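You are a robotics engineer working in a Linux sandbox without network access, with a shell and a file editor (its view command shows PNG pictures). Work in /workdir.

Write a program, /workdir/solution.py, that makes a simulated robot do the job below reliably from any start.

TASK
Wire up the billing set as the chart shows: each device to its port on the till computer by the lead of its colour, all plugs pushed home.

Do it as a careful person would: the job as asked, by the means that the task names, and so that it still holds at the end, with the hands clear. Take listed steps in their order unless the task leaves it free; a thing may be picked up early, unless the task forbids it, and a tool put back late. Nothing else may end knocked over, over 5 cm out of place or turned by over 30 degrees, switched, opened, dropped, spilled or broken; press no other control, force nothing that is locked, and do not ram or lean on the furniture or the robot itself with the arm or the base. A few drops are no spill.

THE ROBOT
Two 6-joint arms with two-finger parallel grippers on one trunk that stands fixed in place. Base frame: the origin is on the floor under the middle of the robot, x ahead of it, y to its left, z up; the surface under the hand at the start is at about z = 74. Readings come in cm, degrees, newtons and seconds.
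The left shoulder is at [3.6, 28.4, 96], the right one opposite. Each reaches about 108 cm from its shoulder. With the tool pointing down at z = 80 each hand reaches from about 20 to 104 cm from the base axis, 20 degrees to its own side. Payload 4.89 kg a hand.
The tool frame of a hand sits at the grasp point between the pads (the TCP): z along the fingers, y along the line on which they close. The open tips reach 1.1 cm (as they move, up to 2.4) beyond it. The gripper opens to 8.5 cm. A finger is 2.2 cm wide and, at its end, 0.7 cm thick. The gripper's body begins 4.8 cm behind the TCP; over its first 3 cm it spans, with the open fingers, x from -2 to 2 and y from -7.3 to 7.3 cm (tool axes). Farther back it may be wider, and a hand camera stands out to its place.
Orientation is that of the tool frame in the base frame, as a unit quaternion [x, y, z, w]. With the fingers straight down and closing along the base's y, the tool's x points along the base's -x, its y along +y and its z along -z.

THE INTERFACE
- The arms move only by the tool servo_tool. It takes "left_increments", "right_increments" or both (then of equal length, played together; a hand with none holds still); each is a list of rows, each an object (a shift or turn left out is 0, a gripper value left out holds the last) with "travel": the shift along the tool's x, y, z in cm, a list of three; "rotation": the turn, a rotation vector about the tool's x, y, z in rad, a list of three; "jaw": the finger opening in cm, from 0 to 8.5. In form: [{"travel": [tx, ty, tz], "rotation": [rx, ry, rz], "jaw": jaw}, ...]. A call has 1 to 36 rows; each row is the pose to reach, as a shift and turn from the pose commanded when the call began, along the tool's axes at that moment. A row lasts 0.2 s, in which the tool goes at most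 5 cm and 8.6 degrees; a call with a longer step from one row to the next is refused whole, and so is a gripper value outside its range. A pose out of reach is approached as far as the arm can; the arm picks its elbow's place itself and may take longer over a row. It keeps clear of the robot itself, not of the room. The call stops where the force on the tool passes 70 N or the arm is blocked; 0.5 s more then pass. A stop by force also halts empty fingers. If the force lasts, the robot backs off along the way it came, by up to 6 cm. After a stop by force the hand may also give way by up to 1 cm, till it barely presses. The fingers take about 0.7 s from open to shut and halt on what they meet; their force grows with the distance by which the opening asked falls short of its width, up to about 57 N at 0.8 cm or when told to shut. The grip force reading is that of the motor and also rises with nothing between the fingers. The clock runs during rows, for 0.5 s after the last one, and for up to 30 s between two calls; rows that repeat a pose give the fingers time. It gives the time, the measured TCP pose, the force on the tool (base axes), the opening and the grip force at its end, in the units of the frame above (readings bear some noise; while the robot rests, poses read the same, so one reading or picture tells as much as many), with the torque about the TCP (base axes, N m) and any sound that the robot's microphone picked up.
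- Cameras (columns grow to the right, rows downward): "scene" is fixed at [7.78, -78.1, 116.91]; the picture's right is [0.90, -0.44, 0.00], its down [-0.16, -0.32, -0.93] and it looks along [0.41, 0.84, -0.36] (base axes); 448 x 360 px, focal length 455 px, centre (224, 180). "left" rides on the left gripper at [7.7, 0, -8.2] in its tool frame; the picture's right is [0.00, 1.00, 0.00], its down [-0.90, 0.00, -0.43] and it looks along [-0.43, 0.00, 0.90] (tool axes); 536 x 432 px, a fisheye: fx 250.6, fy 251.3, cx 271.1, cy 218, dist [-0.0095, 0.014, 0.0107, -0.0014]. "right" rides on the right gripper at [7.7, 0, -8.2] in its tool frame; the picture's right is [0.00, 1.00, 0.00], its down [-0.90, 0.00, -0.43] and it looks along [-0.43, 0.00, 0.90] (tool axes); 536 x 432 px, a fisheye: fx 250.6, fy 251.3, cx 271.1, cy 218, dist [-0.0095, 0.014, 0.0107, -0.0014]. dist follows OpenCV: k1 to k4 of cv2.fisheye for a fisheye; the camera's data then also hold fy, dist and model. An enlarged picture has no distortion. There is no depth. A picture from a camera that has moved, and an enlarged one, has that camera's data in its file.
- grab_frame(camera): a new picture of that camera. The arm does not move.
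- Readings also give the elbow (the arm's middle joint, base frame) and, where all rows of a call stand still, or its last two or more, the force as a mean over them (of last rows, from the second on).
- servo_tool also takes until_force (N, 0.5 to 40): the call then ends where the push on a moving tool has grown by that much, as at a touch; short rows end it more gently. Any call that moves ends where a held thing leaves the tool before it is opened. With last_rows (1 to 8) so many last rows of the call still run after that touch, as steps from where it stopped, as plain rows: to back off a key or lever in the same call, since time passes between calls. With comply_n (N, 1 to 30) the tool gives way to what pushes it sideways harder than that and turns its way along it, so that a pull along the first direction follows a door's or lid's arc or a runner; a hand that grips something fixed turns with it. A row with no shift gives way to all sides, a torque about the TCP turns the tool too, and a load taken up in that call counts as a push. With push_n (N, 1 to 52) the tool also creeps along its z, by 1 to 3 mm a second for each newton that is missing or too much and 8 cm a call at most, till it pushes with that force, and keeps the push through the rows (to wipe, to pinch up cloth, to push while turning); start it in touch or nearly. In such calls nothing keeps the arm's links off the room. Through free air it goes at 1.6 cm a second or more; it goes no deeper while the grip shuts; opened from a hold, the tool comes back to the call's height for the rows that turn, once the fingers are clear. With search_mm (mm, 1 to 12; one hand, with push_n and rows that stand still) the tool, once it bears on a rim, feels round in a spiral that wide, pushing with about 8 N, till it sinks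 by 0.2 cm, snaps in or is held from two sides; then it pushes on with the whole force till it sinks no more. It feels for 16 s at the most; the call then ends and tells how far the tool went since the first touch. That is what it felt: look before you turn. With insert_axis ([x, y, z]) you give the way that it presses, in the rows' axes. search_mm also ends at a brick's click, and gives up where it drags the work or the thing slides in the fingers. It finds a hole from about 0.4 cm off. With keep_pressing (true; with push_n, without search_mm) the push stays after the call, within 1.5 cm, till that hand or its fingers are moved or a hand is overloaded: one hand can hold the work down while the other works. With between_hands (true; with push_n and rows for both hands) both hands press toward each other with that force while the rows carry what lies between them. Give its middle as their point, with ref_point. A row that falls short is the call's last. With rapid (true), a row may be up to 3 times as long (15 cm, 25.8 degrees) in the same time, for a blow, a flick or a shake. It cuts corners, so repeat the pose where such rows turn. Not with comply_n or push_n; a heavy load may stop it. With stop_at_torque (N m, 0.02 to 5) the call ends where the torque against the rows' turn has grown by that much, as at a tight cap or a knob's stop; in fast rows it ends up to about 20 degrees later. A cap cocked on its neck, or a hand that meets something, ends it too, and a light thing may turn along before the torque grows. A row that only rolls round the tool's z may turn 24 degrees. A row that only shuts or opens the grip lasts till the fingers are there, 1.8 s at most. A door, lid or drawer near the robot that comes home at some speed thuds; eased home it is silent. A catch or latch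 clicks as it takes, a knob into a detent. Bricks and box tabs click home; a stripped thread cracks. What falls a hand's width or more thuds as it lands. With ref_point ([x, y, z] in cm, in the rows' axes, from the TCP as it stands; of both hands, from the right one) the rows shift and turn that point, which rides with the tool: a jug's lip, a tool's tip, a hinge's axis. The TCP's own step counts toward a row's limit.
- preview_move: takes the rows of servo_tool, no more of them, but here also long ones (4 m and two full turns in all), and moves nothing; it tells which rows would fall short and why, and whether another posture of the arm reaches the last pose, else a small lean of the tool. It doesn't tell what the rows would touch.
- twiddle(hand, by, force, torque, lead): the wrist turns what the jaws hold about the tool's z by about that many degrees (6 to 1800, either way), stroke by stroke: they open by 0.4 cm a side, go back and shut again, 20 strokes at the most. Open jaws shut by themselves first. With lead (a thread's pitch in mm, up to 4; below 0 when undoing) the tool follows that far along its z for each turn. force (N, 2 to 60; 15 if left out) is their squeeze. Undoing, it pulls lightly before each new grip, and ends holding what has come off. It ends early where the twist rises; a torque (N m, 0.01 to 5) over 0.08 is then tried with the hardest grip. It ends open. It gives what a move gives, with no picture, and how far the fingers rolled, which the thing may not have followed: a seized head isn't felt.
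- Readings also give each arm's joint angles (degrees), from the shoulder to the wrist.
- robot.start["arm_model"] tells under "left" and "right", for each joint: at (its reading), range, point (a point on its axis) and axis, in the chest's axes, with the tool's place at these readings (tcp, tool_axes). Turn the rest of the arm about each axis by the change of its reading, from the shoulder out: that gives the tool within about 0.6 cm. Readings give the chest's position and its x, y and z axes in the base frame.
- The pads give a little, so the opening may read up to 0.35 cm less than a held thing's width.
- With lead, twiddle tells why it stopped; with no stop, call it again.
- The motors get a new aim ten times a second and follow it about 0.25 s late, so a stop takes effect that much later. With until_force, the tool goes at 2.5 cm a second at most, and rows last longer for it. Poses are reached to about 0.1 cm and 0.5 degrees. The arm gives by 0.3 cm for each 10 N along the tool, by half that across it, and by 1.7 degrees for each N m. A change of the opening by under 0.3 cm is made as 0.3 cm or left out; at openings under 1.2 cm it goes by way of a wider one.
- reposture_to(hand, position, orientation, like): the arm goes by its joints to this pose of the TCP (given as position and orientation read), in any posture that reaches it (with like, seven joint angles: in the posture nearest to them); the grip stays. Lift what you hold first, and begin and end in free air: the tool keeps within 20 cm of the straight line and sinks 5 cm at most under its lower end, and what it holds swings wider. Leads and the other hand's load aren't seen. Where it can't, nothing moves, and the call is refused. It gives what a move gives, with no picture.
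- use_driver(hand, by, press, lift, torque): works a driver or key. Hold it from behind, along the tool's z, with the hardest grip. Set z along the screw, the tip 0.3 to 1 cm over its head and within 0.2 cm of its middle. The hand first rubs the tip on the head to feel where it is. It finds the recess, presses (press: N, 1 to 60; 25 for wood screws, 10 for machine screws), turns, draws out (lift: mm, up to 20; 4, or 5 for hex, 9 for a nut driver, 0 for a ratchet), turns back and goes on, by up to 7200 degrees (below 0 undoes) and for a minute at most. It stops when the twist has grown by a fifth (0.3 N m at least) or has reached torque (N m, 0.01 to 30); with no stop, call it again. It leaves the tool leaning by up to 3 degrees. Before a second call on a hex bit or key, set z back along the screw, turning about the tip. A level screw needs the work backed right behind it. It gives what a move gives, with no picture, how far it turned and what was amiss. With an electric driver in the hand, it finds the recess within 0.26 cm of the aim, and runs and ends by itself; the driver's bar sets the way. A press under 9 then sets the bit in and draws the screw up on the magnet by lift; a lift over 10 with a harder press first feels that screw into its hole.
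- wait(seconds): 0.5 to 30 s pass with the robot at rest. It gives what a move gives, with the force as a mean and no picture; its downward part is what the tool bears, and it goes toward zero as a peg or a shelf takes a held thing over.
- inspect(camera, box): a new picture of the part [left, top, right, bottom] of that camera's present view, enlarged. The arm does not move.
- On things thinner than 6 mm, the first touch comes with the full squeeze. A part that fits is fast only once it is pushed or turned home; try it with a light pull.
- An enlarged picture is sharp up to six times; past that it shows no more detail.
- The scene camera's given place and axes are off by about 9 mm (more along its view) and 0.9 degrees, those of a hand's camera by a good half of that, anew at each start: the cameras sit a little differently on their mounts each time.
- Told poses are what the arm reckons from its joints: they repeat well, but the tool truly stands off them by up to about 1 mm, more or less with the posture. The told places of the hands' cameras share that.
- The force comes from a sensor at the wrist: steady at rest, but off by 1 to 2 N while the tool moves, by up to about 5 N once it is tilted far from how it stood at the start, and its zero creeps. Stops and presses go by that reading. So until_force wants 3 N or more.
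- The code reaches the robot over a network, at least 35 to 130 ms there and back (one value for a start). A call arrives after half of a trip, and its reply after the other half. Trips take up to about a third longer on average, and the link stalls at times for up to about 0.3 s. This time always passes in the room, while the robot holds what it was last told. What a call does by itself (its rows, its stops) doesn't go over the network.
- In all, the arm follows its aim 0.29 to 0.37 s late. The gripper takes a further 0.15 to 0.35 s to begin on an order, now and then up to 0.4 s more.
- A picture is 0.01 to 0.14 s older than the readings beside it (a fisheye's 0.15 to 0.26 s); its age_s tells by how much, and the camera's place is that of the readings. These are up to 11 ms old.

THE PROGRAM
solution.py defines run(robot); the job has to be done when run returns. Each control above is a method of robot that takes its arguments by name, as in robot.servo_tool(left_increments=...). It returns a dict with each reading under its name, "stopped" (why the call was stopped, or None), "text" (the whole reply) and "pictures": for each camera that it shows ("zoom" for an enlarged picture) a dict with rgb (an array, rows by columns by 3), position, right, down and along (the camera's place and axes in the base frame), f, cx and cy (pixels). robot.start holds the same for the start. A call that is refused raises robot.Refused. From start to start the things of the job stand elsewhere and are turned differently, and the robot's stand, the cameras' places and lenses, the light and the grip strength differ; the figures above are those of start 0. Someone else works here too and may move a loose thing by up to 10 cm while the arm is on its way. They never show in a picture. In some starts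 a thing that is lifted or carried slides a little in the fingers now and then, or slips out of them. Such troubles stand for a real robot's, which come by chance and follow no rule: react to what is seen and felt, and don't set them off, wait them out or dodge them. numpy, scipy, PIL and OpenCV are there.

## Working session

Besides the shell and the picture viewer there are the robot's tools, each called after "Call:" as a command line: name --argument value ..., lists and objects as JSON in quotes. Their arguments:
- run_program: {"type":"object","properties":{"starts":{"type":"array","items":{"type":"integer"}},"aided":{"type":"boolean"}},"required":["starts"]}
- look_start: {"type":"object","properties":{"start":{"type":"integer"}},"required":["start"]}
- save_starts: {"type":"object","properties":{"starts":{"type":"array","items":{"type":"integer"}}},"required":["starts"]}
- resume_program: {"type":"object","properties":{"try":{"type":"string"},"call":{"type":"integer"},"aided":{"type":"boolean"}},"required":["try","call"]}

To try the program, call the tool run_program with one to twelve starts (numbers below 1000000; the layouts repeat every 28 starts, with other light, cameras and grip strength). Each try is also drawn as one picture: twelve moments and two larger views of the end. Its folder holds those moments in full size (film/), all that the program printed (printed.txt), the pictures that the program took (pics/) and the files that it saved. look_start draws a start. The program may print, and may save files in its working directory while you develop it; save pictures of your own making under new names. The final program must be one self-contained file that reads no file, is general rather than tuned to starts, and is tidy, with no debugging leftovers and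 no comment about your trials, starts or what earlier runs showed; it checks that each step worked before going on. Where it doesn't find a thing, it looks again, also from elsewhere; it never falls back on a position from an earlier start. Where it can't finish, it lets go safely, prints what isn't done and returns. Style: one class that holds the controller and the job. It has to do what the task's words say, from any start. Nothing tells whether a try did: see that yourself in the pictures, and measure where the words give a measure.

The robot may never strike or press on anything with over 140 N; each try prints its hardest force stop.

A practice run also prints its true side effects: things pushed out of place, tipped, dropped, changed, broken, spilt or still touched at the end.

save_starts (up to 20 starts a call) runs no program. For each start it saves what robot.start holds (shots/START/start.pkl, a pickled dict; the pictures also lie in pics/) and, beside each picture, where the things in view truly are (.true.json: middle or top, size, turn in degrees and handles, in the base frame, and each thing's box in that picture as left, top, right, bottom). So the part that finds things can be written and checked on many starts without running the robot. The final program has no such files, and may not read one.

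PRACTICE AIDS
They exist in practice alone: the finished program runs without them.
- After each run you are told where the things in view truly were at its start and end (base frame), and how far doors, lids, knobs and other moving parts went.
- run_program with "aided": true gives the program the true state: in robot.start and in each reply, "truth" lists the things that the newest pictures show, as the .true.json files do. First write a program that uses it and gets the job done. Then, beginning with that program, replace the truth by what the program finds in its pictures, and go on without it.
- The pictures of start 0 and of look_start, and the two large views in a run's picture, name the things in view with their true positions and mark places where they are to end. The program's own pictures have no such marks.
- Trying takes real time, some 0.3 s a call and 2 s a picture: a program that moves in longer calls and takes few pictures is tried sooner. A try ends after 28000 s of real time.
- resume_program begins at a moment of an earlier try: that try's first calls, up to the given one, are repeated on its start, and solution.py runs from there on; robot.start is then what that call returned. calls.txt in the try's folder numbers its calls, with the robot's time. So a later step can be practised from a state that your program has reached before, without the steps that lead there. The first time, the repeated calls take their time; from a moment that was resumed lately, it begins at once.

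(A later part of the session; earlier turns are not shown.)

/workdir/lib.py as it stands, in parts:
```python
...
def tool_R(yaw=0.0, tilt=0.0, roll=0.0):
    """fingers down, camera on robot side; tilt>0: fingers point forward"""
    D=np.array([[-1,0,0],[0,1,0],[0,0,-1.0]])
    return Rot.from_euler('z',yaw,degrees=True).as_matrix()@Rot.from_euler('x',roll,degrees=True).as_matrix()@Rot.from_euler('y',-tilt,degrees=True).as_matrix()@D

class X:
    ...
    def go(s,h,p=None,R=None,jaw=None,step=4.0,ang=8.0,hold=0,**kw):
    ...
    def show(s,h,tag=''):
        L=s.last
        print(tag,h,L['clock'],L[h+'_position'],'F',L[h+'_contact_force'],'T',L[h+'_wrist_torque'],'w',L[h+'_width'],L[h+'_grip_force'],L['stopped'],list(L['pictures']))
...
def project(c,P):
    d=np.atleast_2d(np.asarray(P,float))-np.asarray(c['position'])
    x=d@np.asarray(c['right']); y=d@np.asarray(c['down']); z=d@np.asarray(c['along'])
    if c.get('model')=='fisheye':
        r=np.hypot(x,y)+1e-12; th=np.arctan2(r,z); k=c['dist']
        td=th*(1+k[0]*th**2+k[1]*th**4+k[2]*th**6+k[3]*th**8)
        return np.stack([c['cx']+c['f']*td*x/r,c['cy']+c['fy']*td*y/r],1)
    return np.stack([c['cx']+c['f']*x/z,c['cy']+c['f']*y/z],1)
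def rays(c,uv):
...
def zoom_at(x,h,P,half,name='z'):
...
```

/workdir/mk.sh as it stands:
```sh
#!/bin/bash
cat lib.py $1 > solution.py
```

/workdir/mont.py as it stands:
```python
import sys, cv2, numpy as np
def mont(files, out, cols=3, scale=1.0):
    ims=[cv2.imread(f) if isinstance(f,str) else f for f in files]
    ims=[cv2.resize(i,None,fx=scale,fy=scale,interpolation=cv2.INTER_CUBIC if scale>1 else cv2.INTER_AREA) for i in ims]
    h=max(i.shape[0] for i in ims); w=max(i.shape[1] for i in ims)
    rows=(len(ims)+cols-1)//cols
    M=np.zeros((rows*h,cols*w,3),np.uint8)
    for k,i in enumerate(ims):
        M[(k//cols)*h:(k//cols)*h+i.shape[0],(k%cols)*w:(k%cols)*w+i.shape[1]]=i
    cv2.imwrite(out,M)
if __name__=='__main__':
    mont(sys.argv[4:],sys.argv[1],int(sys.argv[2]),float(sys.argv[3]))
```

View /workdir/view/a.png

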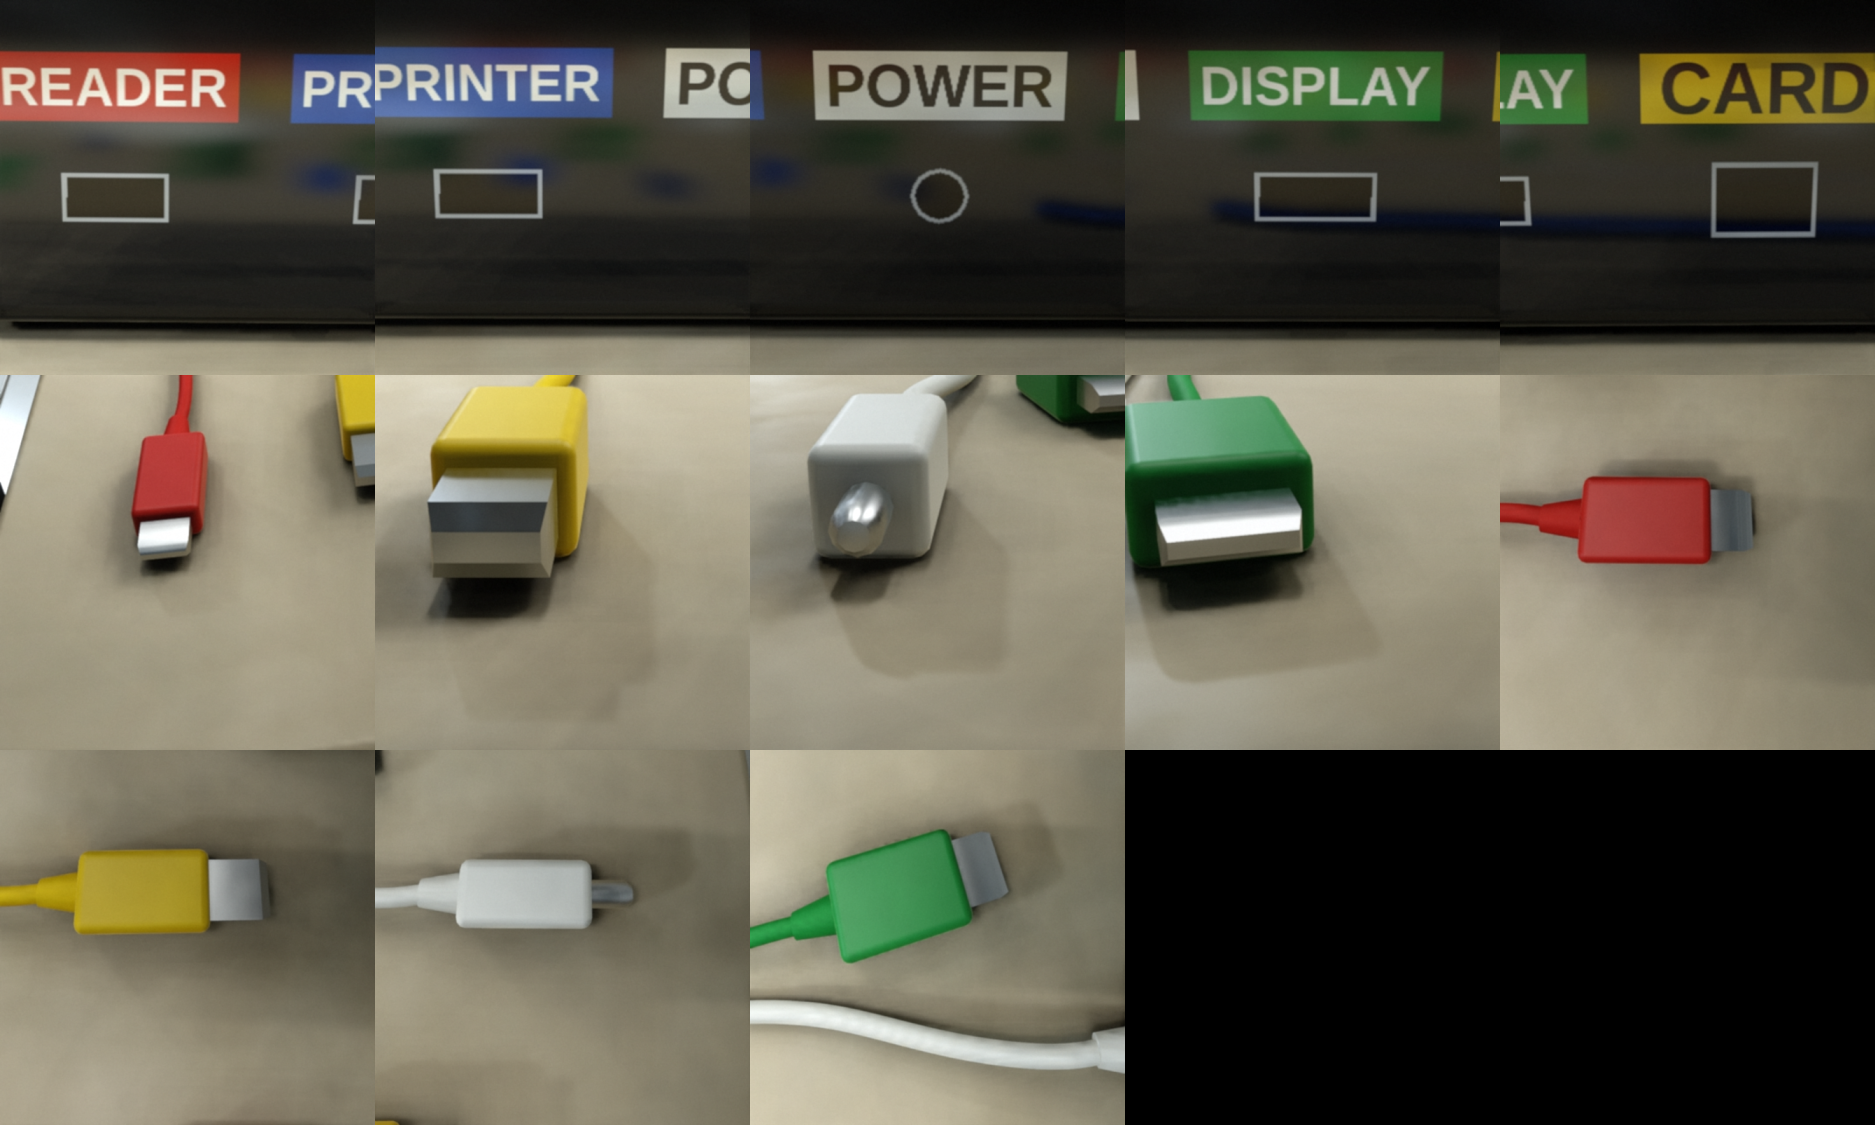

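```bash
cd /workdir; cat > e3.py <<'E'
def view(x,h,P,dist,elev,yaw,tilt,half,name):
    R=tool_R(yaw,tilt)
    d=np.array([np.cos(np.radians(yaw))*np.cos(np.radians(elev)),np.sin(np.radians(yaw))*np.cos(np.radians(elev)),-np.sin(np.radians(elev))])
    cam=np.array(P)-dist*d
    x.go(h,cam-R@np.array([7.7,0,-8.2]),R,hold=1)
    zoom_at(x,h,P,half,name)
def run(robot):
    x=X(robot)
    x.go('left',[36,35,100],tool_R())
    x.go('right',[36,-20,95],tool_R())
    T=[52,0.5,77]
    for h in('right','left'):
        for el,yaw,tilt in((45,0,15),(25,0,35),(45,35,15),(45,-35,15),(30,25,30),(30,-25,30),(55,0,5)):
            view(x,h,T,22,el,yaw,tilt,125,'till')
        for P in (([54.4,-14.9,77],[52.4,-23.4,77],[52,-31.3,77]) if h=='right' else ([54.4,15.8,77],[51.4,26.8,77])):
            for el,yaw,tilt in((25,0,35),(45,15,15),(45,-15,15)):
                view(x,h,P,18,el,yaw,tilt,50,'dev')
        if h=='right':
            x.go(h,[45,-10,80],tool_R(0,10))
            for d in ([0,0,0],[0,.03,0],[0,.03,0],[0,.03,0],[0,-.03,0],[0,-.03,0],[0,-.1,0],[0,.1,0],[0,0,.05],[0,0,.05],[0,0,-.1],[1,0,0],[-1,0,0],[0,0,0],[0,5,0],[0,-5,0],[0,0,0]):
                x.last=robot.servo_tool(right_increments=[dict(travel=d)]); print(d,end=''); x.show(h); print(x.last['right_orientation'])
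            x.last=robot.wait(seconds=1); x.show(h)
            x.go(h,[36,-35,100],tool_R())
            x.go('left',[36,15,95],tool_R())
E
./mk.sh e3.py
```

```text
(no output)
```

Call:
run_program --starts '[0]'

```text
start 0: the program ran to its end; ended at 83 s after 81 calls; force stops 0; side effects: bw printer is still touched; picture: runs/006_start0/film.png
truly, at the start (base frame, cm): blue lead middle [42.8, 2.9, 74.3]; blue plug middle [37.6, 24.1, 74.5], turned 5.0 degrees; blue plug middle [48.9, -18.2, 74.5], turned -166.0 degrees; red lead middle [26.8, -5.5, 74.3]; red plug middle [27.2, 16.6, 74.5], turned -1.0 degrees; red plug middle [26.6, -27.6, 74.5], turned 179.0 degrees; green lead middle [39.9, -1.7, 74.4]; green plug middle [45.4, 19.6, 74.6], turned -15.0 degrees; green plug middle [39.6, -23.1, 74.6], turned -164.0 degrees; yellow lead middle [31.8, -3.5, 74.3]; yellow plug middle [31.6, 18.8, 74.7], turned 1.0 degrees; yellow plug middle [32.0, -25.8, 74.7], turned -179.0 degrees; white lead middle [37.0, -7.2, 74.3]; white plug middle [37.2, 14.9, 74.6], turned -1.0 degrees; white plug middle [36.8, -29.3, 74.6], turned 179.0 degrees; bar code reader middle [59.2, 15.8, 80.7], turned -90.0 degrees
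truly, at the end (base frame, cm): blue lead middle [42.8, 2.9, 74.3]; blue plug middle [37.6, 24.1, 74.5], turned 5.0 degrees; blue plug middle [48.9, -18.2, 74.5], turned -166.0 degrees; red lead middle [26.8, -5.5, 74.3]; red plug middle [27.2, 16.6, 74.5], turned -1.0 degrees; red plug middle [26.6, -27.6, 74.5], turned 179.0 degrees; green lead middle [39.9, -1.7, 74.4]; green plug middle [45.4, 19.6, 74.6], turned -15.0 degrees; green plug middle [39.6, -23.1, 74.6], turned -164.0 degrees; yellow lead middle [31.8, -3.5, 74.3]; yellow plug middle [31.6, 18.8, 74.7], turned 1.0 degrees; yellow plug middle [32.0, -25.8, 74.7], turned -179.0 degrees; white lead middle [37.0, -7.2, 74.3]; white plug middle [37.2, 14.9, 74.6], turned -1.0 degrees; white plug middle [36.8, -29.3, 74.6], turned 179.0 degrees; receipt printer middle [55.9, 28.3, 79.4], turned -138.0 degrees
 80.0] F [0.2, 0.1, 0.1] T [-0.01, 0.02, -0.02] w 8.51 0.0 None []
[0.002, 0.996, -0.001, 0.085]
[0, 0, -0.1] right 46.2 [45.08, -9.96, 80.09] F [0.7, 0.0, -0.1] T [0.0, 0.09, -0.02] w 8.51 0.1 None []
[0.002, 0.996, -0.001, 0.085]
[1, 0, 0] right 47.0 [44.09, -9.98, 79.85] F [0.2, 0.3, 0.2] T [-0.03, 0.03, 0.0] w 8.51 0.1 None []
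[0.002, 0.996, -0.001, 0.085]
[-1, 0, 0] right 47.9 [45.11, -9.95, 80.01] F [0.3, 0.2, -0.3] T [-0.04, 0.03, 0.0] w 8.51 0.1 None []
[0.002, 0.996, -0.001, 0.085]
[0, 0, 0] right 48.7 [45.11, -9.95, 80.01] F [0.4, 0.1, -0.3] T [-0.03, 0.05, 0.0] w 8.51 0.0 None []
[0.002, 0.996, -0.001, 0.085]
[0, 5, 0] right 49.5 [45.1, -4.93, 80.0] F [-0.1, 0.7, 0.3] T [-0.09, -0.03, -0.02] w 8.51 0.0 None []
[0.002, 0.996, -0.002, 0.085]
[0, -5, 0] right 50.4 [45.05, -9.99, 80.04] F [0.7, 0.7, -0.2] T [-0.09, 0.1, -0.02] w 8.51 0.0 None []
[0.002, 0.996, 0.001, 0.086]
[0, 0, 0] right 51.2 [45.05, -9.97, 80.06] F [0.4, 0.7, 0.3] T [-0.1, 0.08, -0.01] w 8.51 0.0 None []
[0.002, 0.996, -0.001, 0.085]
 right 52.8 [45.05, -9.98, 80.06] F [0.7, 0.5, 0.3] T [-0.07, 0.12, -0.01] w 8.51 0.1 None []
 right 55.2 [36.03, -34.94, 99.93] F [0.5, 0.6, 0.4] T [-0.08, 0.08, 0.0] w 8.51 0.0 None []
 left 57.0 [35.97, 14.99, 95.11] F [-0.1, 0.1, 0.5] T [-0.03, -0.03, 0.0] w 8.51 0.1 None []
 left 58.9 [46.07, 0.51, 86.63] F [-0.2, 0.6, 0.2] T [-0.08, -0.03, -0.01] w 8.51 0.1 None []
 left 60.4 [43.06, 0.52, 84.07] F [1.3, -0.4, -0.3] T [0.04, 0.08, 0.06] w 8.51 0.0 None []
 left 62.5 [47.08, -2.95, 86.58] F [0.4, -0.4, 0.3] T [0.05, 0.04, 0.02] w 8.51 0.0 None []
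 left 65.2 [47.18, 3.91, 86.63] F [0.9, -1.0, 0.1] T [0.15, 0.09, 0.03] w 8.51 0.1 None []
 left 67.7 [44.45, -2.95, 84.74] F [0.2, -0.5, 0.0] T [0.06, 0.0, 0.04] w 8.51 0.0 None []
 left 70.0 [44.42, 3.96, 84.75] F [1.5, -0.8, 0.1] T [0.09, 0.14, 0.03] w 8.51 0.1 None []
 left 71.9 [47.82, 0.5, 87.45] F [0.5, -0.3, 0.1] T [0.05, 0.07, 0.0] w 8.51 0.1 None []
 left 73.8 [49.13, 15.8, 82.37] F [0.9, -0.8, -0.6] T [0.09, 0.0, 0.09] w 8.51 0.1 None []
 left 75.6 [51.28, 14.97, 83.75] F [0.6, 0.0, -0.8] T [0.01, 0.02, 0.0] w 8.51 0.1 None []
 left 77.3 [51.32, 16.61, 83.89] F [0.9, -2.7, 2.5] T [0.21, 0.04, 0.01] w 8.57 0.1 None []
 left 79.0 [46.13, 26.9, 82.19] F [1.5, -1.0, -1.0] T [0.11, 0.02, 0.11] w 8.57 0.3 None []
 left 80.7 [48.24, 25.97, 83.82] F [-3.3, 1.9, -1.5] T [-0.04, -0.02, 0.15] w 8.51 0.3 None []
 left 82.4 [47.94, 27.74, 83.88] F [-14.0, 6.5, 2.5] T [0.15, 0.14, 0.74] w 8.51 0.5 None []
```

```bash
cd /workdir; grep "^\[.*right" runs/006_start0/printed.txt | cut -c1-62; python3 - <<'E'
import cv2,glob,pickle
from mont import mont
fs=sorted(glob.glob('runs/006_start0/*.pkl'))
R=[pickle.load(open(f,'rb')) for f in fs]
mont([r['pictures']['zoom']['rgb'][::-1,::-1,::-1].copy() for r in R[:18]+R[23:]],'view/a.png',6,0.55)
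E
```

```text
[0, 0, 0] right 37.8 [45.08, -9.96, 80.08] F [0.4, 0.4, 0.1] T
[0, 0.03, 0] right 38.7 [45.08, -9.97, 80.08] F [0.4, 0.3, -0.
[0, 0.03, 0] right 39.5 [45.08, -9.97, 80.07] F [0.8, 0.2, -0.
[0, 0.03, 0] right 40.3 [45.11, -9.89, 80.07] F [0.7, -0.4, -0
[0, -0.03, 0] right 41.2 [45.11, -9.89, 80.08] F [0.7, -0.1, -
[0, -0.03, 0] right 42.0 [45.08, -9.97, 80.09] F [0.9, -0.2, -
[0, -0.1, 0] right 42.9 [45.12, -10.09, 80.06] F [0.3, 1.0, -1
[0, 0.1, 0] right 43.7 [45.06, -9.99, 80.06] F [0.5, 0.0, 0.1]
[0, 0, 0.05] right 44.5 [45.09, -9.96, 80.0] F [0.4, 0.1, 0.1]
[0, 0, 0.05] right 45.4 [45.08, -9.96, 80.0] F [0.2, 0.1, 0.1]
[0, 0, -0.1] right 46.2 [45.08, -9.96, 80.09] F [0.7, 0.0, -0.
[1, 0, 0] right 47.0 [44.09, -9.98, 79.85] F [0.2, 0.3, 0.2] T
[-1, 0, 0] right 47.9 [45.11, -9.95, 80.01] F [0.3, 0.2, -0.3]
[0, 0, 0] right 48.7 [45.11, -9.95, 80.01] F [0.4, 0.1, -0.3] 
[0, 5, 0] right 49.5 [45.1, -4.93, 80.0] F [-0.1, 0.7, 0.3] T 
[0, -5, 0] right 50.4 [45.05, -9.99, 80.04] F [0.7, 0.7, -0.2]
[0, 0, 0] right 51.2 [45.05, -9.97, 80.06] F [0.4, 0.7, 0.3] T
```

View /workdir/view/a.png

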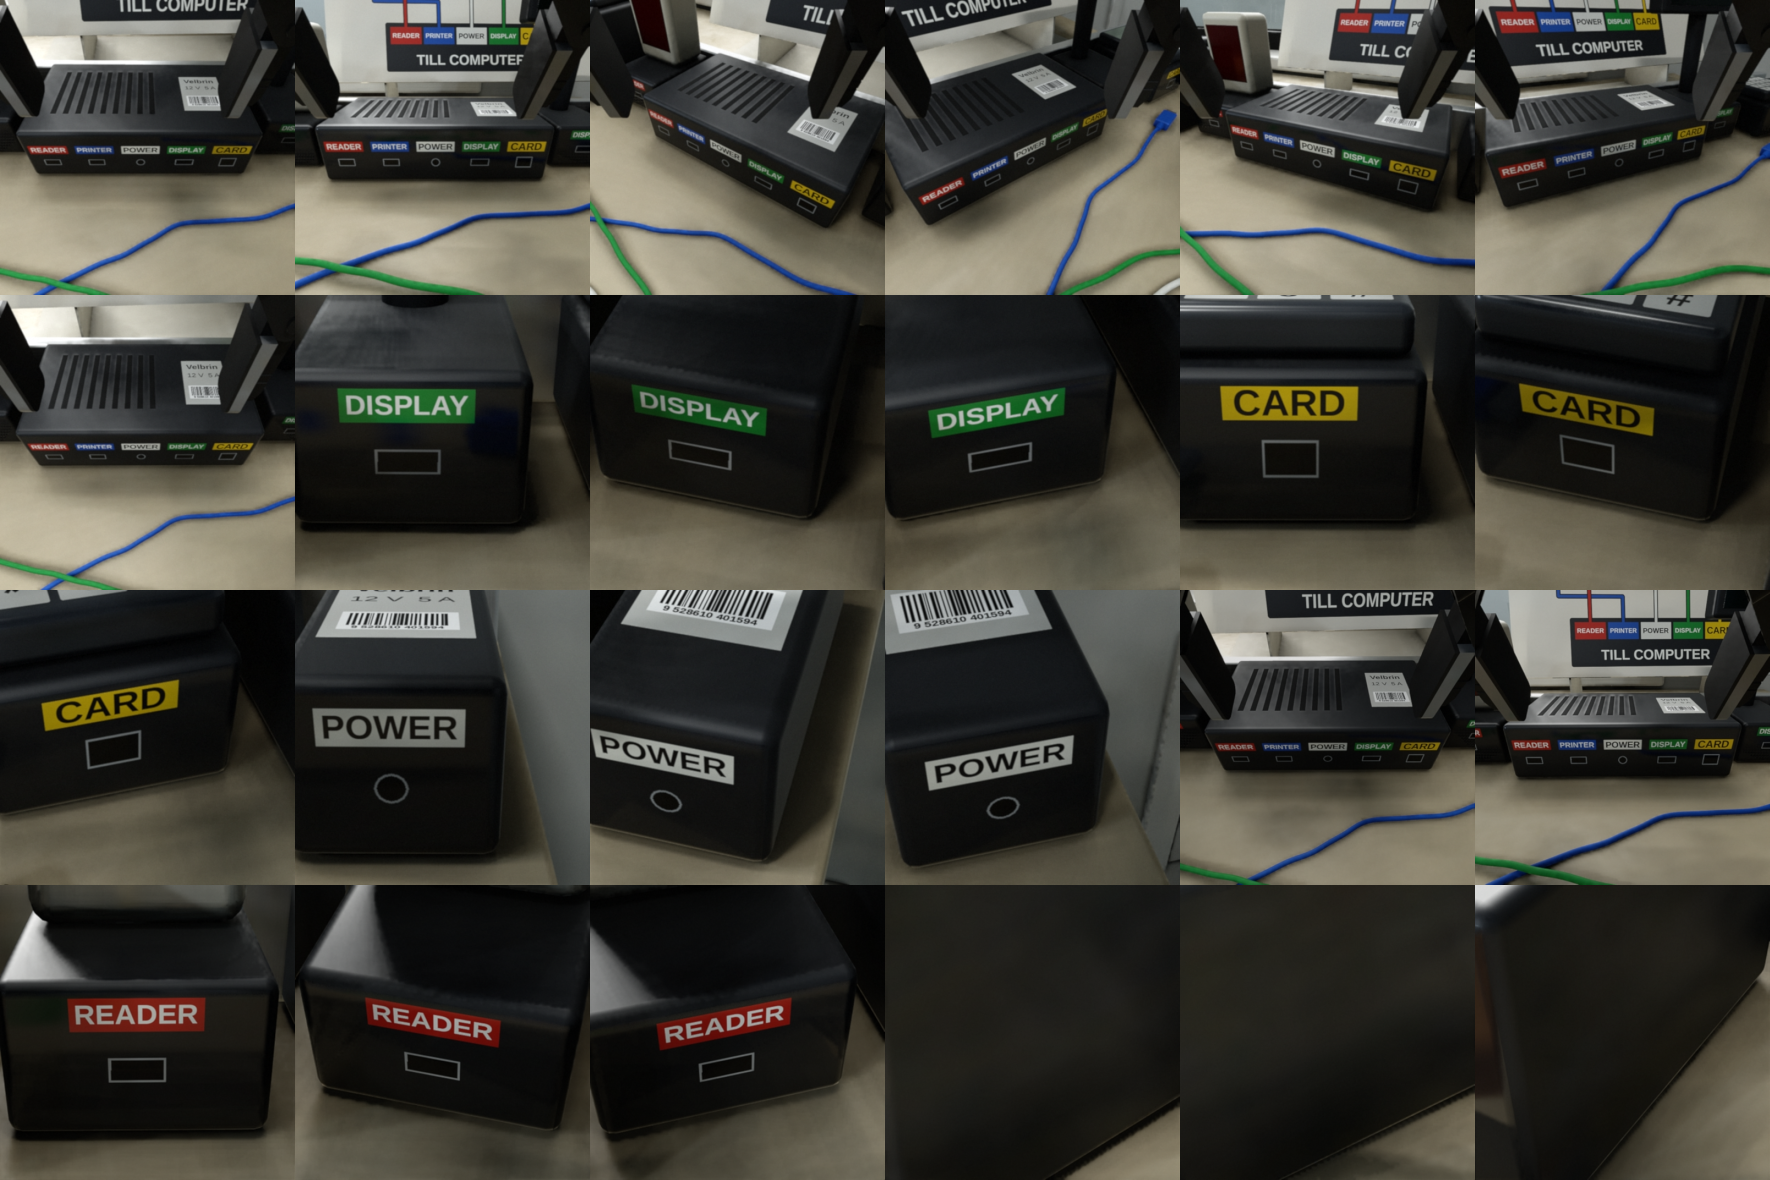

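```bash
cd /workdir; cat > meas.py <<'E'
import cv2,glob,pickle,numpy as np
from lib import *
from scipy.optimize import least_squares
from scipy.ndimage import map_coordinates, gaussian_filter
fs=sorted(glob.glob('runs/006_start0/*.pkl'))
R=[pickle.load(open(f,'rb')) for f in fs]
def blobs(rgb):
    hsv=cv2.cvtColor(rgb,cv2.COLOR_RGB2HSV); H,S,V=[hsv[...,i].astype(int) for i in range(3)]
    m={'red':((H<8)|(H>172))&(S>120)&(V>50),'blue':(abs(H-112)<10)&(S>100)&(V>40),'green':(abs(H-65)<15)&(S>100)&(V>35),'yellow':(abs(H-24)<8)&(S>150)&(V>50)}
    out={}
    for k,v in m.items():
        v=cv2.morphologyEx(v.astype(np.uint8),cv2.MORPH_CLOSE,np.ones((7,7)))
        cs,_=cv2.findContours(v,cv2.RETR_EXTERNAL,cv2.CHAIN_APPROX_NONE)
        out[k]=[cv2.convexHull(c) for c in cs if cv2.contourArea(c)>200]
    return out
for i in (0,1,2,3,4,5,6,16,17,18,19):
    c=R[i]['pictures']['zoom']
    s=''
    for k,cs in blobs(c['rgb']).items():
        for h in cs:
            M=cv2.moments(h); d=rays(c,[M['m10']/M['m00'],M['m01']/M['m00']])[0]
            P=c['position']+d*(52-c['position'][0])/d[0]
            if 76<P[2]<79 and abs(P[1])<10: s+=f' {k}{np.round(P[1:],2)}'
    print(i,round(c['f']),s)
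E
python3 meas.py
```

```text
0 431  red[ 9.37 77.54] blue[ 5.22 77.51] green[-3.12 77.48] yellow[-7.28 77.44]
1 431  red[ 9.35 77.83] blue[ 5.17 77.82] green[-3.1  77.79] yellow[-7.25 77.78]
2 431  blue[ 6.06 76.78] green[-2.68 76.8 ] yellow[-7.04 76.8 ]
3 430  red[ 8.91 78.03] blue[ 4.83 78.01] green[-3.2  77.98] yellow[-7.16 77.96]
4 431  red[ 9.94 77.44] blue[ 5.65 77.44] green[-2.86 77.44] yellow[-7.11 77.44]
5 430  red[ 9.04 77.95] blue[ 4.94 77.94] green[-3.19 77.91] yellow[-7.22 77.89]
6 431  red[ 9.42 77.41] blue[ 5.21 77.4 ] green[-3.13 77.36] yellow[-7.31 77.34]
16 431  red[ 8.98 76.67] blue[ 4.69 76.7 ] green[-3.85 76.83] yellow[-8.09 76.86]
17 430  red[ 8.84 77.03] blue[ 4.62 77.08] green[-3.81 77.14] yellow[-7.99 77.16]
18 429  red[ 9.69 76.34] blue[ 5.28 76.41] green[-3.48 76.55] yellow[-7.83 76.61]
19 431  red[ 8.61 76.66] blue[ 4.31 76.71] green[-4.2  76.82] yellow[-8.37 76.85]
```

```bash
cd /workdir; cat > meas.py <<'E'
import cv2,glob,pickle,numpy as np
from lib import *
from scipy.optimize import least_squares
from scipy.ndimage import map_coordinates, gaussian_filter
np.set_printoptions(precision=3,suppress=True,linewidth=200)
fs=sorted(glob.glob('runs/006_start0/*.pkl'))
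R=[pickle.load(open(f,'rb')) for f in fs]
def cam(r,he):
    c=dict(r['pictures']['zoom']); p,Rt=r['pose']
    dR=Rot.from_rotvec(Rt@he[3:]).as_matrix()
    c['position']=c['position']+Rt@he[:3]
    for k in('right','down','along'): c[k]=dR@c[k]
    return c
def rect(c,x,y0,y1,z0,z1,s=60):
    Y,Z=np.meshgrid(np.arange(y0,y1,-1/s),np.arange(z0,z1,-1/s))
    uv=project(c,np.stack([np.full(Y.size,x),Y.ravel(),Z.ravel()],1)).astype(np.float32)
    return cv2.remap(c['rgb'],uv[:,0].reshape(Y.shape),uv[:,1].reshape(Y.shape),cv2.INTER_LINEAR)
def corners(r):
    # label quads via rectification on x=52
    c=cam(r,np.zeros(6)); s=60
    im=rect(c,52,12,-11,79.5,74,s); V=im.max(2).astype(float)
    m=cv2.morphologyEx((V>60).astype(np.uint8),cv2.MORPH_OPEN,np.ones((3,3)))
    cs,_=cv2.findContours(m,cv2.RETR_EXTERNAL,cv2.CHAIN_APPROX_NONE)
    out={}
    for k in cs:
        u,v,w,h=cv2.boundingRect(k)
        if not(2.9<w/s<4 and .7<h/s<1.3): continue
        j=int(round((12-(u+w/2)/s-0.8)/4.2))
        Y=[12-u/s,12-(u+w-1)/s]; Z=[79.5-v/s,79.5-(v+h-1)/s]
        q=project(c,[[52,Y[0],Z[0]],[52,Y[1],Z[0]],[52,Y[1],Z[1]],[52,Y[0],Z[1]]])
        G=gaussian_filter(c['rgb'].max(2).astype(float),.6)
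        for it in range(2):
            L=[]
            for a in range(4):
                A,B=q[a],q[(a+1)%4]; t=(B-A)/np.linalg.norm(B-A); n=np.array([-t[1],t[0]])
                if n@(q.mean(0)-A)<0: n=-n
                ts=np.linspace(.15,.85,15); o=np.arange(-4,2.6,.1)
                P=A+ts[:,None]*(B-A); S=P[:,None]+o[None,:,None]*n
                pr=map_coordinates(G,[S[...,1],S[...,0]],order=3); g=np.gradient(pr,axis=1)
                e=P+o[g.argmax(1)][:,None]*n
                l=cv2.fitLine(e.astype(np.float32),cv2.DIST_HUBER,0,.01,.01).ravel()
                L.append(np.cross([l[2],l[3],1],[l[2]+l[0],l[3]+l[1],1]))
            q=np.array([np.cross(L[a-1],L[a]) for a in range(4)]); q=q[:,:2]/q[:,2:]
        out[j]=q
    return out
if __name__=='__main__':
  for idx in (range(7),range(16,23)):
    obs=[(R[i],corners(R[i])) for i in idx]
    print([sorted(o) for _,o in obs])
    def res(p):
        he=p[:6]; x,y,z,yaw,pitch,w,h=p[6:]
        out=[]
        for r,o in obs:
            c=cam(r,he)
            for j,q in o.items():
                Y=j*pitch+np.array([1,-1,-1,1])*w/2; Z=z+np.array([1,1,-1,-1])*h/2
                out.append((project(c,np.stack([x-np.sin(yaw)*Y,y+np.cos(yaw)*Y,Z],1))-q).ravel())
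        return np.concatenate(out)
    s=least_squares(res,np.r_[np.zeros(6),52,.7,77.3,0,4.2,3.4,.9],loss='soft_l1',f_scale=.5)
    print(s.x[:3],np.degrees(s.x[3:6]),s.x[6:],np.median(abs(s.fun)),s.fun.std())
    np.save(f'he_{idx[0]}.npy',s.x)
E
python3 meas.py
```

```text
[[-2, -1, 0, 1, 2], [-2, -1, 0, 1, 2], [-2, -1, 0, 1], [-2, -1, 0, 1, 2], [-2, -1, 0, 1, 2], [-2, -1, 0, 1, 2], [-2, -1, 0, 1, 2]]
[-1.043 -0.599  2.605] [ 0.486 -0.274  0.129] [51.436  0.19  77.576 -0.     3.529  2.952  0.849] 0.33059506603115096 1.6307399636146196
[[-2, -1, 0, 1, 2], [-2, -1, 0, 1, 2], [-2, -1, 0, 1, 2], [-2, -1, 0, 1, 2], [-2, -1, 0, 1, 2], [-2, -1, 0, 1, 2], [-2, -1, 0, 1, 2]]
[-1.706 -0.311  2.948] [-0.474 -0.24   0.028] [51.446  0.231 77.434  0.008  3.433  2.851  0.8  ] 0.533562458367328 2.523893611819084
```

```bash
cd /workdir; cat > meas2.py <<'E'
from meas import *
for idx in (range(7),range(16,23)):
    obs=[(R[i],corners(R[i])) for i in idx]
    p=np.load(f'he_{idx[0]}.npy'); he=p[:6]; x,y,z,yaw,pitch,w,h=p[6:]
    for r,o in obs:
        c=cam(r,he); s=''
        for j,q in sorted(o.items()):
            Y=j*pitch+np.array([1,-1,-1,1])*w/2; Z=z+np.array([1,1,-1,-1])*h/2
            e=project(c,np.stack([x-np.sin(yaw)*Y,y+np.cos(yaw)*Y,Z],1))-q
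            s+=f' {np.round(np.median(e,0),1)}{np.abs(e).max():.1f}'
        print(s, c['age_s'])
E
python3 meas2.py
```

```text
 [-0.1  0.6]0.8 [0.6 0.6]5.3 [0.  0.5]0.5 [0.1 0.5]5.6 [-0.2  0.3]1.0 0.179
 [-0.1 -0.1]0.2 [ 0.9 -0.1]4.1 [ 0.  -0.2]0.3 [-0.1 -0.2]0.2 [-0.2 -0.2]0.4 0.172
 [-0.2 -0.6]0.8 [ 0.1 -1.3]5.4 [-0.1 -0.6]1.1 [0.1 0.5]3.6 0.162
 [-0.1 -0.3]0.9 [1.9 0. ]5.7 [ 0.2 -0.2]0.7 [ 0.2 -0.2]0.4 [-0.1  0.1]0.3 0.17
 [-0.3  0.5]0.6 [-0.3  0.5]5.8 [0.2 0.5]0.6 [0.5 0.5]2.8 [0.7 0.5]2.7 0.159
 [-0.1 -0.2]0.4 [ 1.2 -2.1]4.0 [-0.  -0.1]0.4 [-0.1 -0.2]5.5 [-0.3 -0.1]0.4 0.158
 [-0.   0.1]0.7 [ 0.4 -1.1]15.3 [-0.2 -0.1]0.4 [-0.2  0.8]5.7 [-1.  -0.7]1.9 0.183
 [ 0.1 -0.6]0.7 [ 3.6 -2.4]20.8 [ 0.  -0.7]1.0 [ 0.  -0.4]5.2 [0.1 0.4]3.9 0.216
 [-0.4  0.3]0.4 [1.1 0.1]3.9 [-0.   0.2]0.3 [0.1 0.3]0.3 [0.  0.3]0.5 0.209
 [-0.4 -0.6]0.8 [-0.1 -1.4]4.7 [-0.5 -0.6]1.2 [0.2 0.3]5.0 [-0.4 -1.4]3.7 0.233
 [-0.7  0.2]0.8 [1.3 1. ]7.6 [-0.4 -0. ]0.7 [-0.2 -0.7]5.2 [-0.7 -0. ]3.6 0.227
 [-0.   0.8]1.0 [0.4 0.5]7.7 [0.1 0.6]0.9 [0.8 0.7]5.9 [-0.6  0.2]5.8 0.206
 [ 0.  -0.5]0.8 [ 0.3 -0.5]4.1 [ 0.1 -0.4]0.6 [ 0.1 -0.4]0.4 [-0.3 -0.2]0.5 0.219
 [-0.   1.5]1.8 [2.3 1.1]4.3 [0.3 1.2]1.4 [1.9 2.6]3.4 [ 0.4 -0.3]4.0 0.22
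```

```bash
cd /workdir; cat > meas3.py <<'E'
from meas import *
COL={2:'red',1:'blue',0:'white',-1:'green',-2:'yellow'}
def sig(rgb,col):
    f=rgb.astype(np.float32); r,g,b=f[...,0],f[...,1],f[...,2]
    return {'red':r-(g+b)/2,'blue':b-(r+g)/2,'green':g-(r+b)/2,'yellow':(r+g)/2-b,'white':f.min(2)}[col]
def quad(G,q,rng,mode='edge'):
    for it in range(3):
        L=[]
        for a in range(4):
            A,B=q[a],q[(a+1)%4]; t=(B-A)/np.linalg.norm(B-A); n=np.array([-t[1],t[0]])
            if n@(q.mean(0)-A)<0: n=-n
            ts=np.linspace(.15,.85,15); o=np.arange(-rng,rng,.1)
            P=A+ts[:,None]*(B-A); S=P[:,None]+o[None,:,None]*n
            pr=map_coordinates(G,[S[...,1],S[...,0]],order=3)
            if mode=='edge':
                g=np.gradient(pr,axis=1); k=(g>.6*g.max(1,keepdims=True)).argmax(1)
                for i in range(len(k)):
                    while k[i]<len(o)-1 and g[i,k[i]+1]>g[i,k[i]]: k[i]+=1
            else: k=pr.argmax(1)
            e=P+o[k][:,None]*n
            l=cv2.fitLine(e.astype(np.float32),cv2.DIST_HUBER,0,.01,.01).ravel()
            L.append(np.cross([l[2],l[3],1],[l[2]+l[0],l[3]+l[1],1]))
        q=np.array([np.cross(L[a-1],L[a]) for a in range(4)]); q=q[:,:2]/q[:,2:]
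    return q
def Q(x,y,z,yaw,dy,w,h):
    Y=dy+np.array([1,-1,-1,1])*w/2; Z=z+np.array([1,1,-1,-1])*h/2
    return np.stack([x-np.sin(yaw)*Y,y+np.cos(yaw)*Y,Z],1)
R5=[pickle.load(open(f,'rb')) for f in sorted(glob.glob('runs/005_start0/*till.pkl'))]
obs=[]
for i in list(range(7))+list(range(16,23)):
    r=R[i]; h=0 if i<7 else 1
    p=np.load(f'he_{h*16}.npy'); c=cam(r,p[:6]); x,y,z,yaw,pitch,w,hh=p[6:]
    for j in range(-2,3):
        if i==2 and j==2: continue
        obs.append((r,h,j,quad(gaussian_filter(sig(c['rgb'],COL[j]),.5),project(c,Q(x,y,z,yaw,j*pitch,w,hh)),3.5)))
def res(p,obs):
    x,y,z,yaw,pitch,w,h=p[12:19]
    return np.concatenate([((project(cam(r,p[6*k:6*k+6]),Q(x,y,z,yaw,j*pitch,w,h))-q)*430/r['pictures']['zoom']['f']).ravel() for r,k,j,q in obs]+[p[:3]*.5,p[6:9]*.5])
s=least_squares(res,np.r_[np.zeros(12),52,.7,77.3,0,4.2,3.4,.9],loss='soft_l1',f_scale=.5,args=(obs,))
print(s.x,np.median(abs(s.fun)),s.fun.std())
for r,j in zip(R5[1:],(1,0,-1,-2)):
    if j in(1,-2): continue
    c=cam(r,s.x[:6]); x,y,z,yaw,pitch,w,hh=s.x[12:]
    q0=project(c,Q(x,y,z,yaw,j*pitch,w,hh))
    q=quad(gaussian_filter(sig(c['rgb'],COL[j]),1),q0,14); print((q-q0).ravel())
    obs+= [(r,0,j,q)]*3
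s=least_squares(res,s.x,loss='soft_l1',f_scale=.5,args=(obs,))
print(s.x,np.median(abs(s.fun)),s.fun.std()); np.save('ba.npy',s.x)
print(np.round(s.fun[:69*8].reshape(-1,4,2).mean(1)[::5].T,2))
ims=[]
for r,j in zip(R5,(2,1,0,-1,-2)):
    c=cam(r,s.x[:6]); y=s.x[13]+j*s.x[16]
    im=rect(c,s.x[12],y+2,y-2,78.5,73.8,100); ims.append(im[...,::-1])
    g=im.min(2).astype(float)
    col=g[:,190:210].mean(1); row=g[235:255].mean(0)
    from scipy.signal import find_peaks
    pk=find_peaks(col[170:330],prominence=20)[0]+170; print(COL[j],'rim z',78.5-pk/100, 'y',2-find_peaks(g[int(pk.mean())-5:int(pk.mean())+5].mean(0),prominence=20)[0]/100)
cv2.imwrite('view/a.png',np.hstack(ims))
E
python3 meas3.py
```

```text
[-0.778 -0.594  2.18   0.009 -0.004  0.002 -1.295 -0.2    1.922 -0.003 -0.     0.007 51.42   0.199 77.559  0.     3.626  3.036  0.889] 0.2978269574597846 0.49840106946065077
[ -6.215 -15.682 -27.314 -15.579 -32.346  -0.421  -5.567  -0.865]
[ 20.578 -16.667 -18.911 -16.62  -19.101  -1.067   0.861  -1.215]
[-1.119 -0.275  2.616  0.019  0.002  0.017 -1.527  0.017  2.413  0.002 -0.001  0.02  51.429  0.215 77.509 -0.014  3.528  2.962  0.846] 0.38122822993576216 0.999828706632841
[[ 0.25 -0.1  -0.02  0.14 -0.34 -0.26 -0.1   0.09 -0.08 -0.41 -0.29  0.03  0.18  0.36]
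 [ 0.33 -0.05 -0.81 -0.22  0.21 -0.09 -0.09 -0.98  0.58 -1.48  0.01  0.72 -0.11  0.37]]
red rim z [76.24] y [ 1.54  0.41 -1.69]
blue rim z [76.51 76.  ] y [ 1.07 -0.06]
white rim z [76.48 76.02] y [ 0.51 -0.08]
green rim z [76.5 76. ] y [ 0.42 -0.87]
yellow rim z [76.59 75.8 ] y [ 0.05 -1.06]
```

```bash
cd /workdir; python3 - <<'E'
import re
s=open('meas3.py').read()
s=s.replace("+[p[:3]*.5,p[6:9]*.5])","+[p[:3]*W,p[6:9]*W])").replace("def res(p,obs):","W=300\ndef res(p,obs):")
s=s.replace("    if j in(1,-2): continue\n","    if j in(1,-2): continue\n    W=1\n")
s=s.replace("q0,14)","q0,25)")
open('meas3.py','w').write(s)
E
python3 meas3.py
```

```text
[ 0.001 -0.001 -0.     0.029  0.016  0.024 -0.001  0.     0.    -0.002 -0.011  0.024 51.359  0.214 77.687 -0.018  4.044  3.385  0.991] 0.3974963921325357 0.7780811794531431
[26.789 17.852 26.707 16.701 25.407 21.911 26.615 22.978]
[-47.534  18.419 -42.599  17.288 -49.082  23.07   61.794  25.009]
[ 0.975 -0.552 -0.425  0.013 -0.012  0.008  0.306 -0.124 -0.778 -0.001 -0.004  0.013 51.327  0.16  77.674 -0.005  4.205  3.528  1.014] 0.3341848102827495 2.597447203822913
[[-0.04 -0.13 -0.45  0.12 -0.43 -0.1  -0.13 -0.03 -0.21 -0.16 -0.24  0.22 -0.24  0.58]
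 [ 0.75 -0.15  0.1  -0.55  0.81 -0.57  0.24 -0.66  0.87 -1.42  0.06  1.2  -0.17  0.03]]
red rim z [76.38 75.69] y [ 0.45 -1.07]
blue rim z [76.38 75.7 ] y [ 0.7  -0.83]
white rim z [76.42 75.67] y [ 0.43 -0.36]
green rim z [76.38 75.7 ] y [ 1.13 -0.6 ]
yellow rim z [76.54 75.48] y [ 1.12 -0.37]
```

View /workdir/view/a.png

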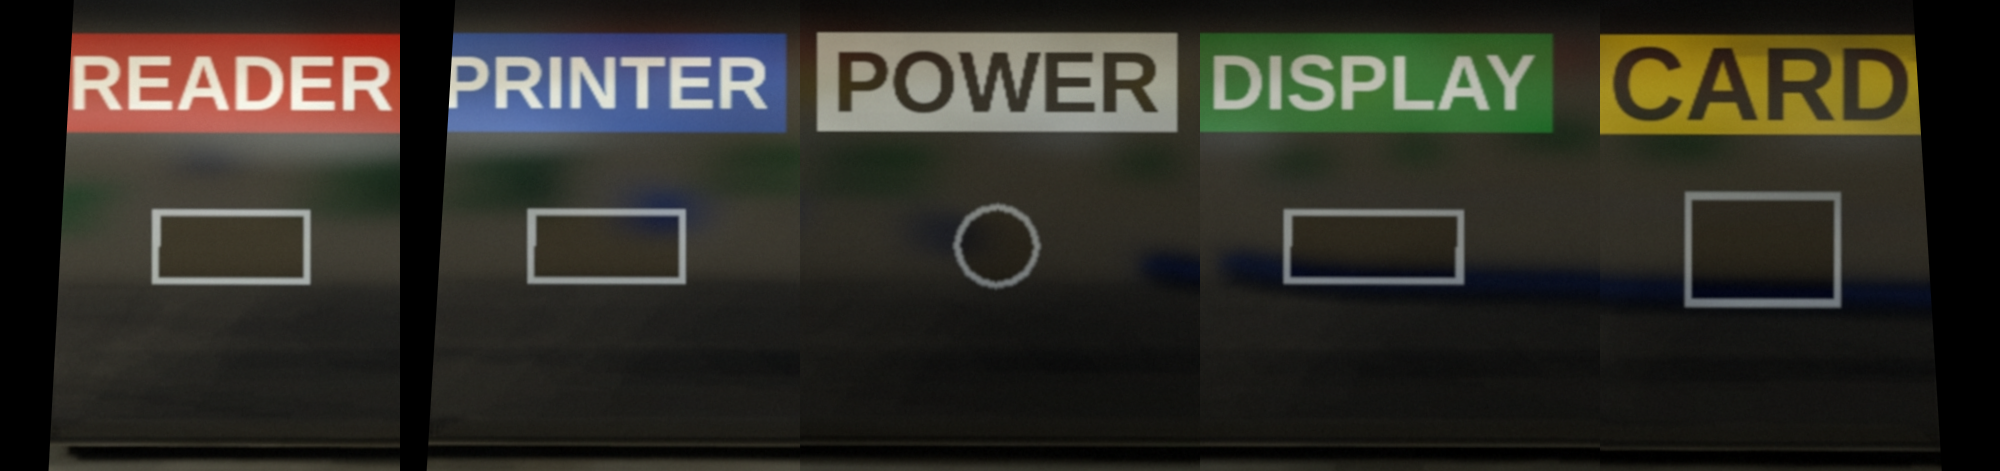

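```bash
cd /workdir; cat > meas4.py <<'E'
from meas import *
src=open('meas3.py').read(); exec(src[:src.index('def res(')].replace('from meas import *',''))
p0=np.load('ba.npy')
rim={2:(-.31,1.52,.69),1:(-.065,1.53,.68),-1:(.265,1.73,.68),-2:(.375,1.49,1.06)}
robs=[]
for r,j in zip(R5,(2,1,0,-1,-2)):
    c=cam(r,p0[:6]); x,y,z,yaw,pitch,w,hh=p0[12:]
    if j==0:
        obs+=[(r,0,j,quad(gaussian_filter(sig(c['rgb'],COL[j]),1),project(c,Q(x,y,z,0,.03,3.6,.99)),8))]*3; continue
    robs.append((r,0,j,quad(gaussian_filter(c['rgb'].min(2).astype(float),1.5),project(c,Q(x,y,76.04,0,j*pitch+rim[j][0],rim[j][1],rim[j][2])),8,'ridge')))
RI={2:0,1:0,-1:1,-2:2}
def res(p):
    x,y,z,yaw,pitch,w,h,dz=p[12:20]; rs=p[20:].reshape(3,2)
    return np.concatenate([((project(cam(r,p[6*k:6*k+6]),Q(x,y,z,yaw,j*pitch,w,h))-q)*430/r['pictures']['zoom']['f']).ravel() for r,k,j,q in obs]+
     [((project(cam(r,p[6*k:6*k+6]),Q(x,y,z-dz,yaw,j*pitch,*rs[RI[j]]))-q)*860/r['pictures']['zoom']['f']).ravel() for r,k,j,q in robs]+[p[:3],p[6:9]])
s=least_squares(res,np.r_[p0,1.6,1.5,.7,1.7,.7,1.5,1.06],loss='soft_l1',f_scale=.5)
print(s.x,np.median(abs(s.fun)),s.fun.std()); np.save('ba2.npy',s.x)
print(np.round(s.fun[:69*8].reshape(-1,4,2).mean(1)[::5].T,2)); print(s.fun[-38:])
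print(np.round(s.fun[:69*8].reshape(-1,4,2)[:10].reshape(10,8),2))
E
python3 meas4.py
```

```text
[ 0.266 -0.71   0.477  0.007 -0.005  0.    -0.306 -0.228  0.202 -0.003 -0.002  0.007 51.368  0.173 77.638  0.001  3.992  3.34   0.97   1.505  1.397  0.631  1.593  0.629  1.372  0.965] 0.317064164370907 0.559631738078313
[[ 0.   -0.05  0.03  0.17 -0.14 -0.12 -0.   -0.01 -0.18 -0.3  -0.21  0.12 -0.1   0.48]
 [ 0.8  -0.37 -0.27 -0.3   0.5  -0.42  0.29 -0.73  0.62 -1.5   0.1   0.91 -0.21  0.2 ]]
[ 1.124  0.016  0.275 -0.072  0.339 -0.109 -0.079  0.032 -0.365 -0.32  -1.087 -0.404 -1.012 -0.437 -1.445 -0.263 -0.211 -0.118 -0.21  -0.195 -1.193 -0.234 -1.164 -0.101  0.139  1.406  0.201  1.23
  0.198  2.449  0.269  2.711  0.266 -0.71   0.477 -0.306 -0.228  0.202]
[[ 0.36  0.5   0.2   0.8  -0.5   1.03 -0.06  0.87]
 [-0.1   0.52  0.26  0.84  0.08  0.6  -0.02  1.28]
 [ 0.01  0.67  0.27  0.81  0.49  0.61 -0.23  0.63]
 [-0.25  0.4   0.1   0.55  0.3   0.88 -0.2   0.7 ]
 [-0.59  0.55  0.1   0.54 -0.04  0.9  -0.18  0.98]
 [-0.01 -0.26 -0.09 -0.39 -0.16 -0.46  0.06 -0.37]
 [ 0.22 -0.25 -0.08 -0.36 -0.04 -0.33 -0.3  -0.34]
 [-0.33 -0.31  0.17 -0.36  0.4  -0.29  0.06 -0.26]
 [ 0.18 -0.29  0.17 -0.39  0.2  -0.16 -0.21 -0.31]
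 [-0.23 -0.12  0.05 -0.12 -0.04 -0.23 -0.26 -0.17]]
```

```bash
cd /workdir; cat > meas5.py <<'E'
from meas import *
p=np.load('ba2.npy')
R5=[pickle.load(open(f,'rb')) for f in sorted(glob.glob('runs/005_start0/*top.pkl'))]
ims=[]
for r,(x,y,z,yaw) in zip(R5,[(26.6,-27.6,74.85,179),(32,-25.8,75.15,-179),(36.8,-29.3,75.05,179),(39.6,-23.1,74.95,-164)]):
    c=cam(r,p[:6]); a=np.radians(yaw+90); u=np.array([np.cos(a),np.sin(a),0]); v=np.array([-u[1],u[0],0])
    A,B=np.meshgrid(np.arange(-3,3,.01),np.arange(1.5,-1.5,-.01))
    uv=project(c,np.array([x,y,z])+A.reshape(-1,1)*u+B.reshape(-1,1)*v).astype(np.float32)
    im=cv2.remap(c['rgb'],uv[:,0].reshape(A.shape),uv[:,1].reshape(A.shape),cv2.INTER_CUBIC)[...,::-1].copy()
    for k in range(0,600,10): cv2.line(im,(k,0),(k,15 if k%50==0 else 6),(0,0,0))
    for k in range(0,300,10): cv2.line(im,(0,k),(15 if k%50==0 else 6,k),(0,0,0))
    g=cv2.GaussianBlur(im.astype(np.float32),(0,0),1)
    from scipy.signal import find_peaks
    def pk(pr): 
        d=np.linalg.norm(np.gradient(pr,axis=0),axis=1); i=find_peaks(d,height=5,distance=12)[0]; return i[i>20]/100
    print('long',pk(g[145:155].mean(0))-3,'long2',pk(g[95:105].mean(0))-3,'body',1.5-pk(g[:,280:320].mean(1)),'tip',1.5-pk(g[:,465:480].mean(1)))
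    ims.append(im)
cv2.imwrite('view/a.png',np.vstack([np.hstack(ims[:2]),np.hstack(ims[2:])]))
E
python3 meas5.py
```

```text
long [-1.28  1.23  1.39  2.27] long2 [-1.39  1.23  1.39  2.26] body [ 0.85 -0.83] tip [-0.58]
long [1.09 1.26 2.34 2.51] long2 [-1.54  1.09  1.26  2.35] body [ 0.82 -0.77] tip [ 0.59 -0.58]
long [1.45 2.32] long2 [-1.35  1.44] body [ 0.66 -0.65] tip [ 0.29 -0.09 -0.25]
long [-1.35  1.24  1.39  2.26] long2 [-1.4   1.22  1.39  2.26] body [ 1.02 -0.81 -0.97] tip [ 0.71 -0.67]
```

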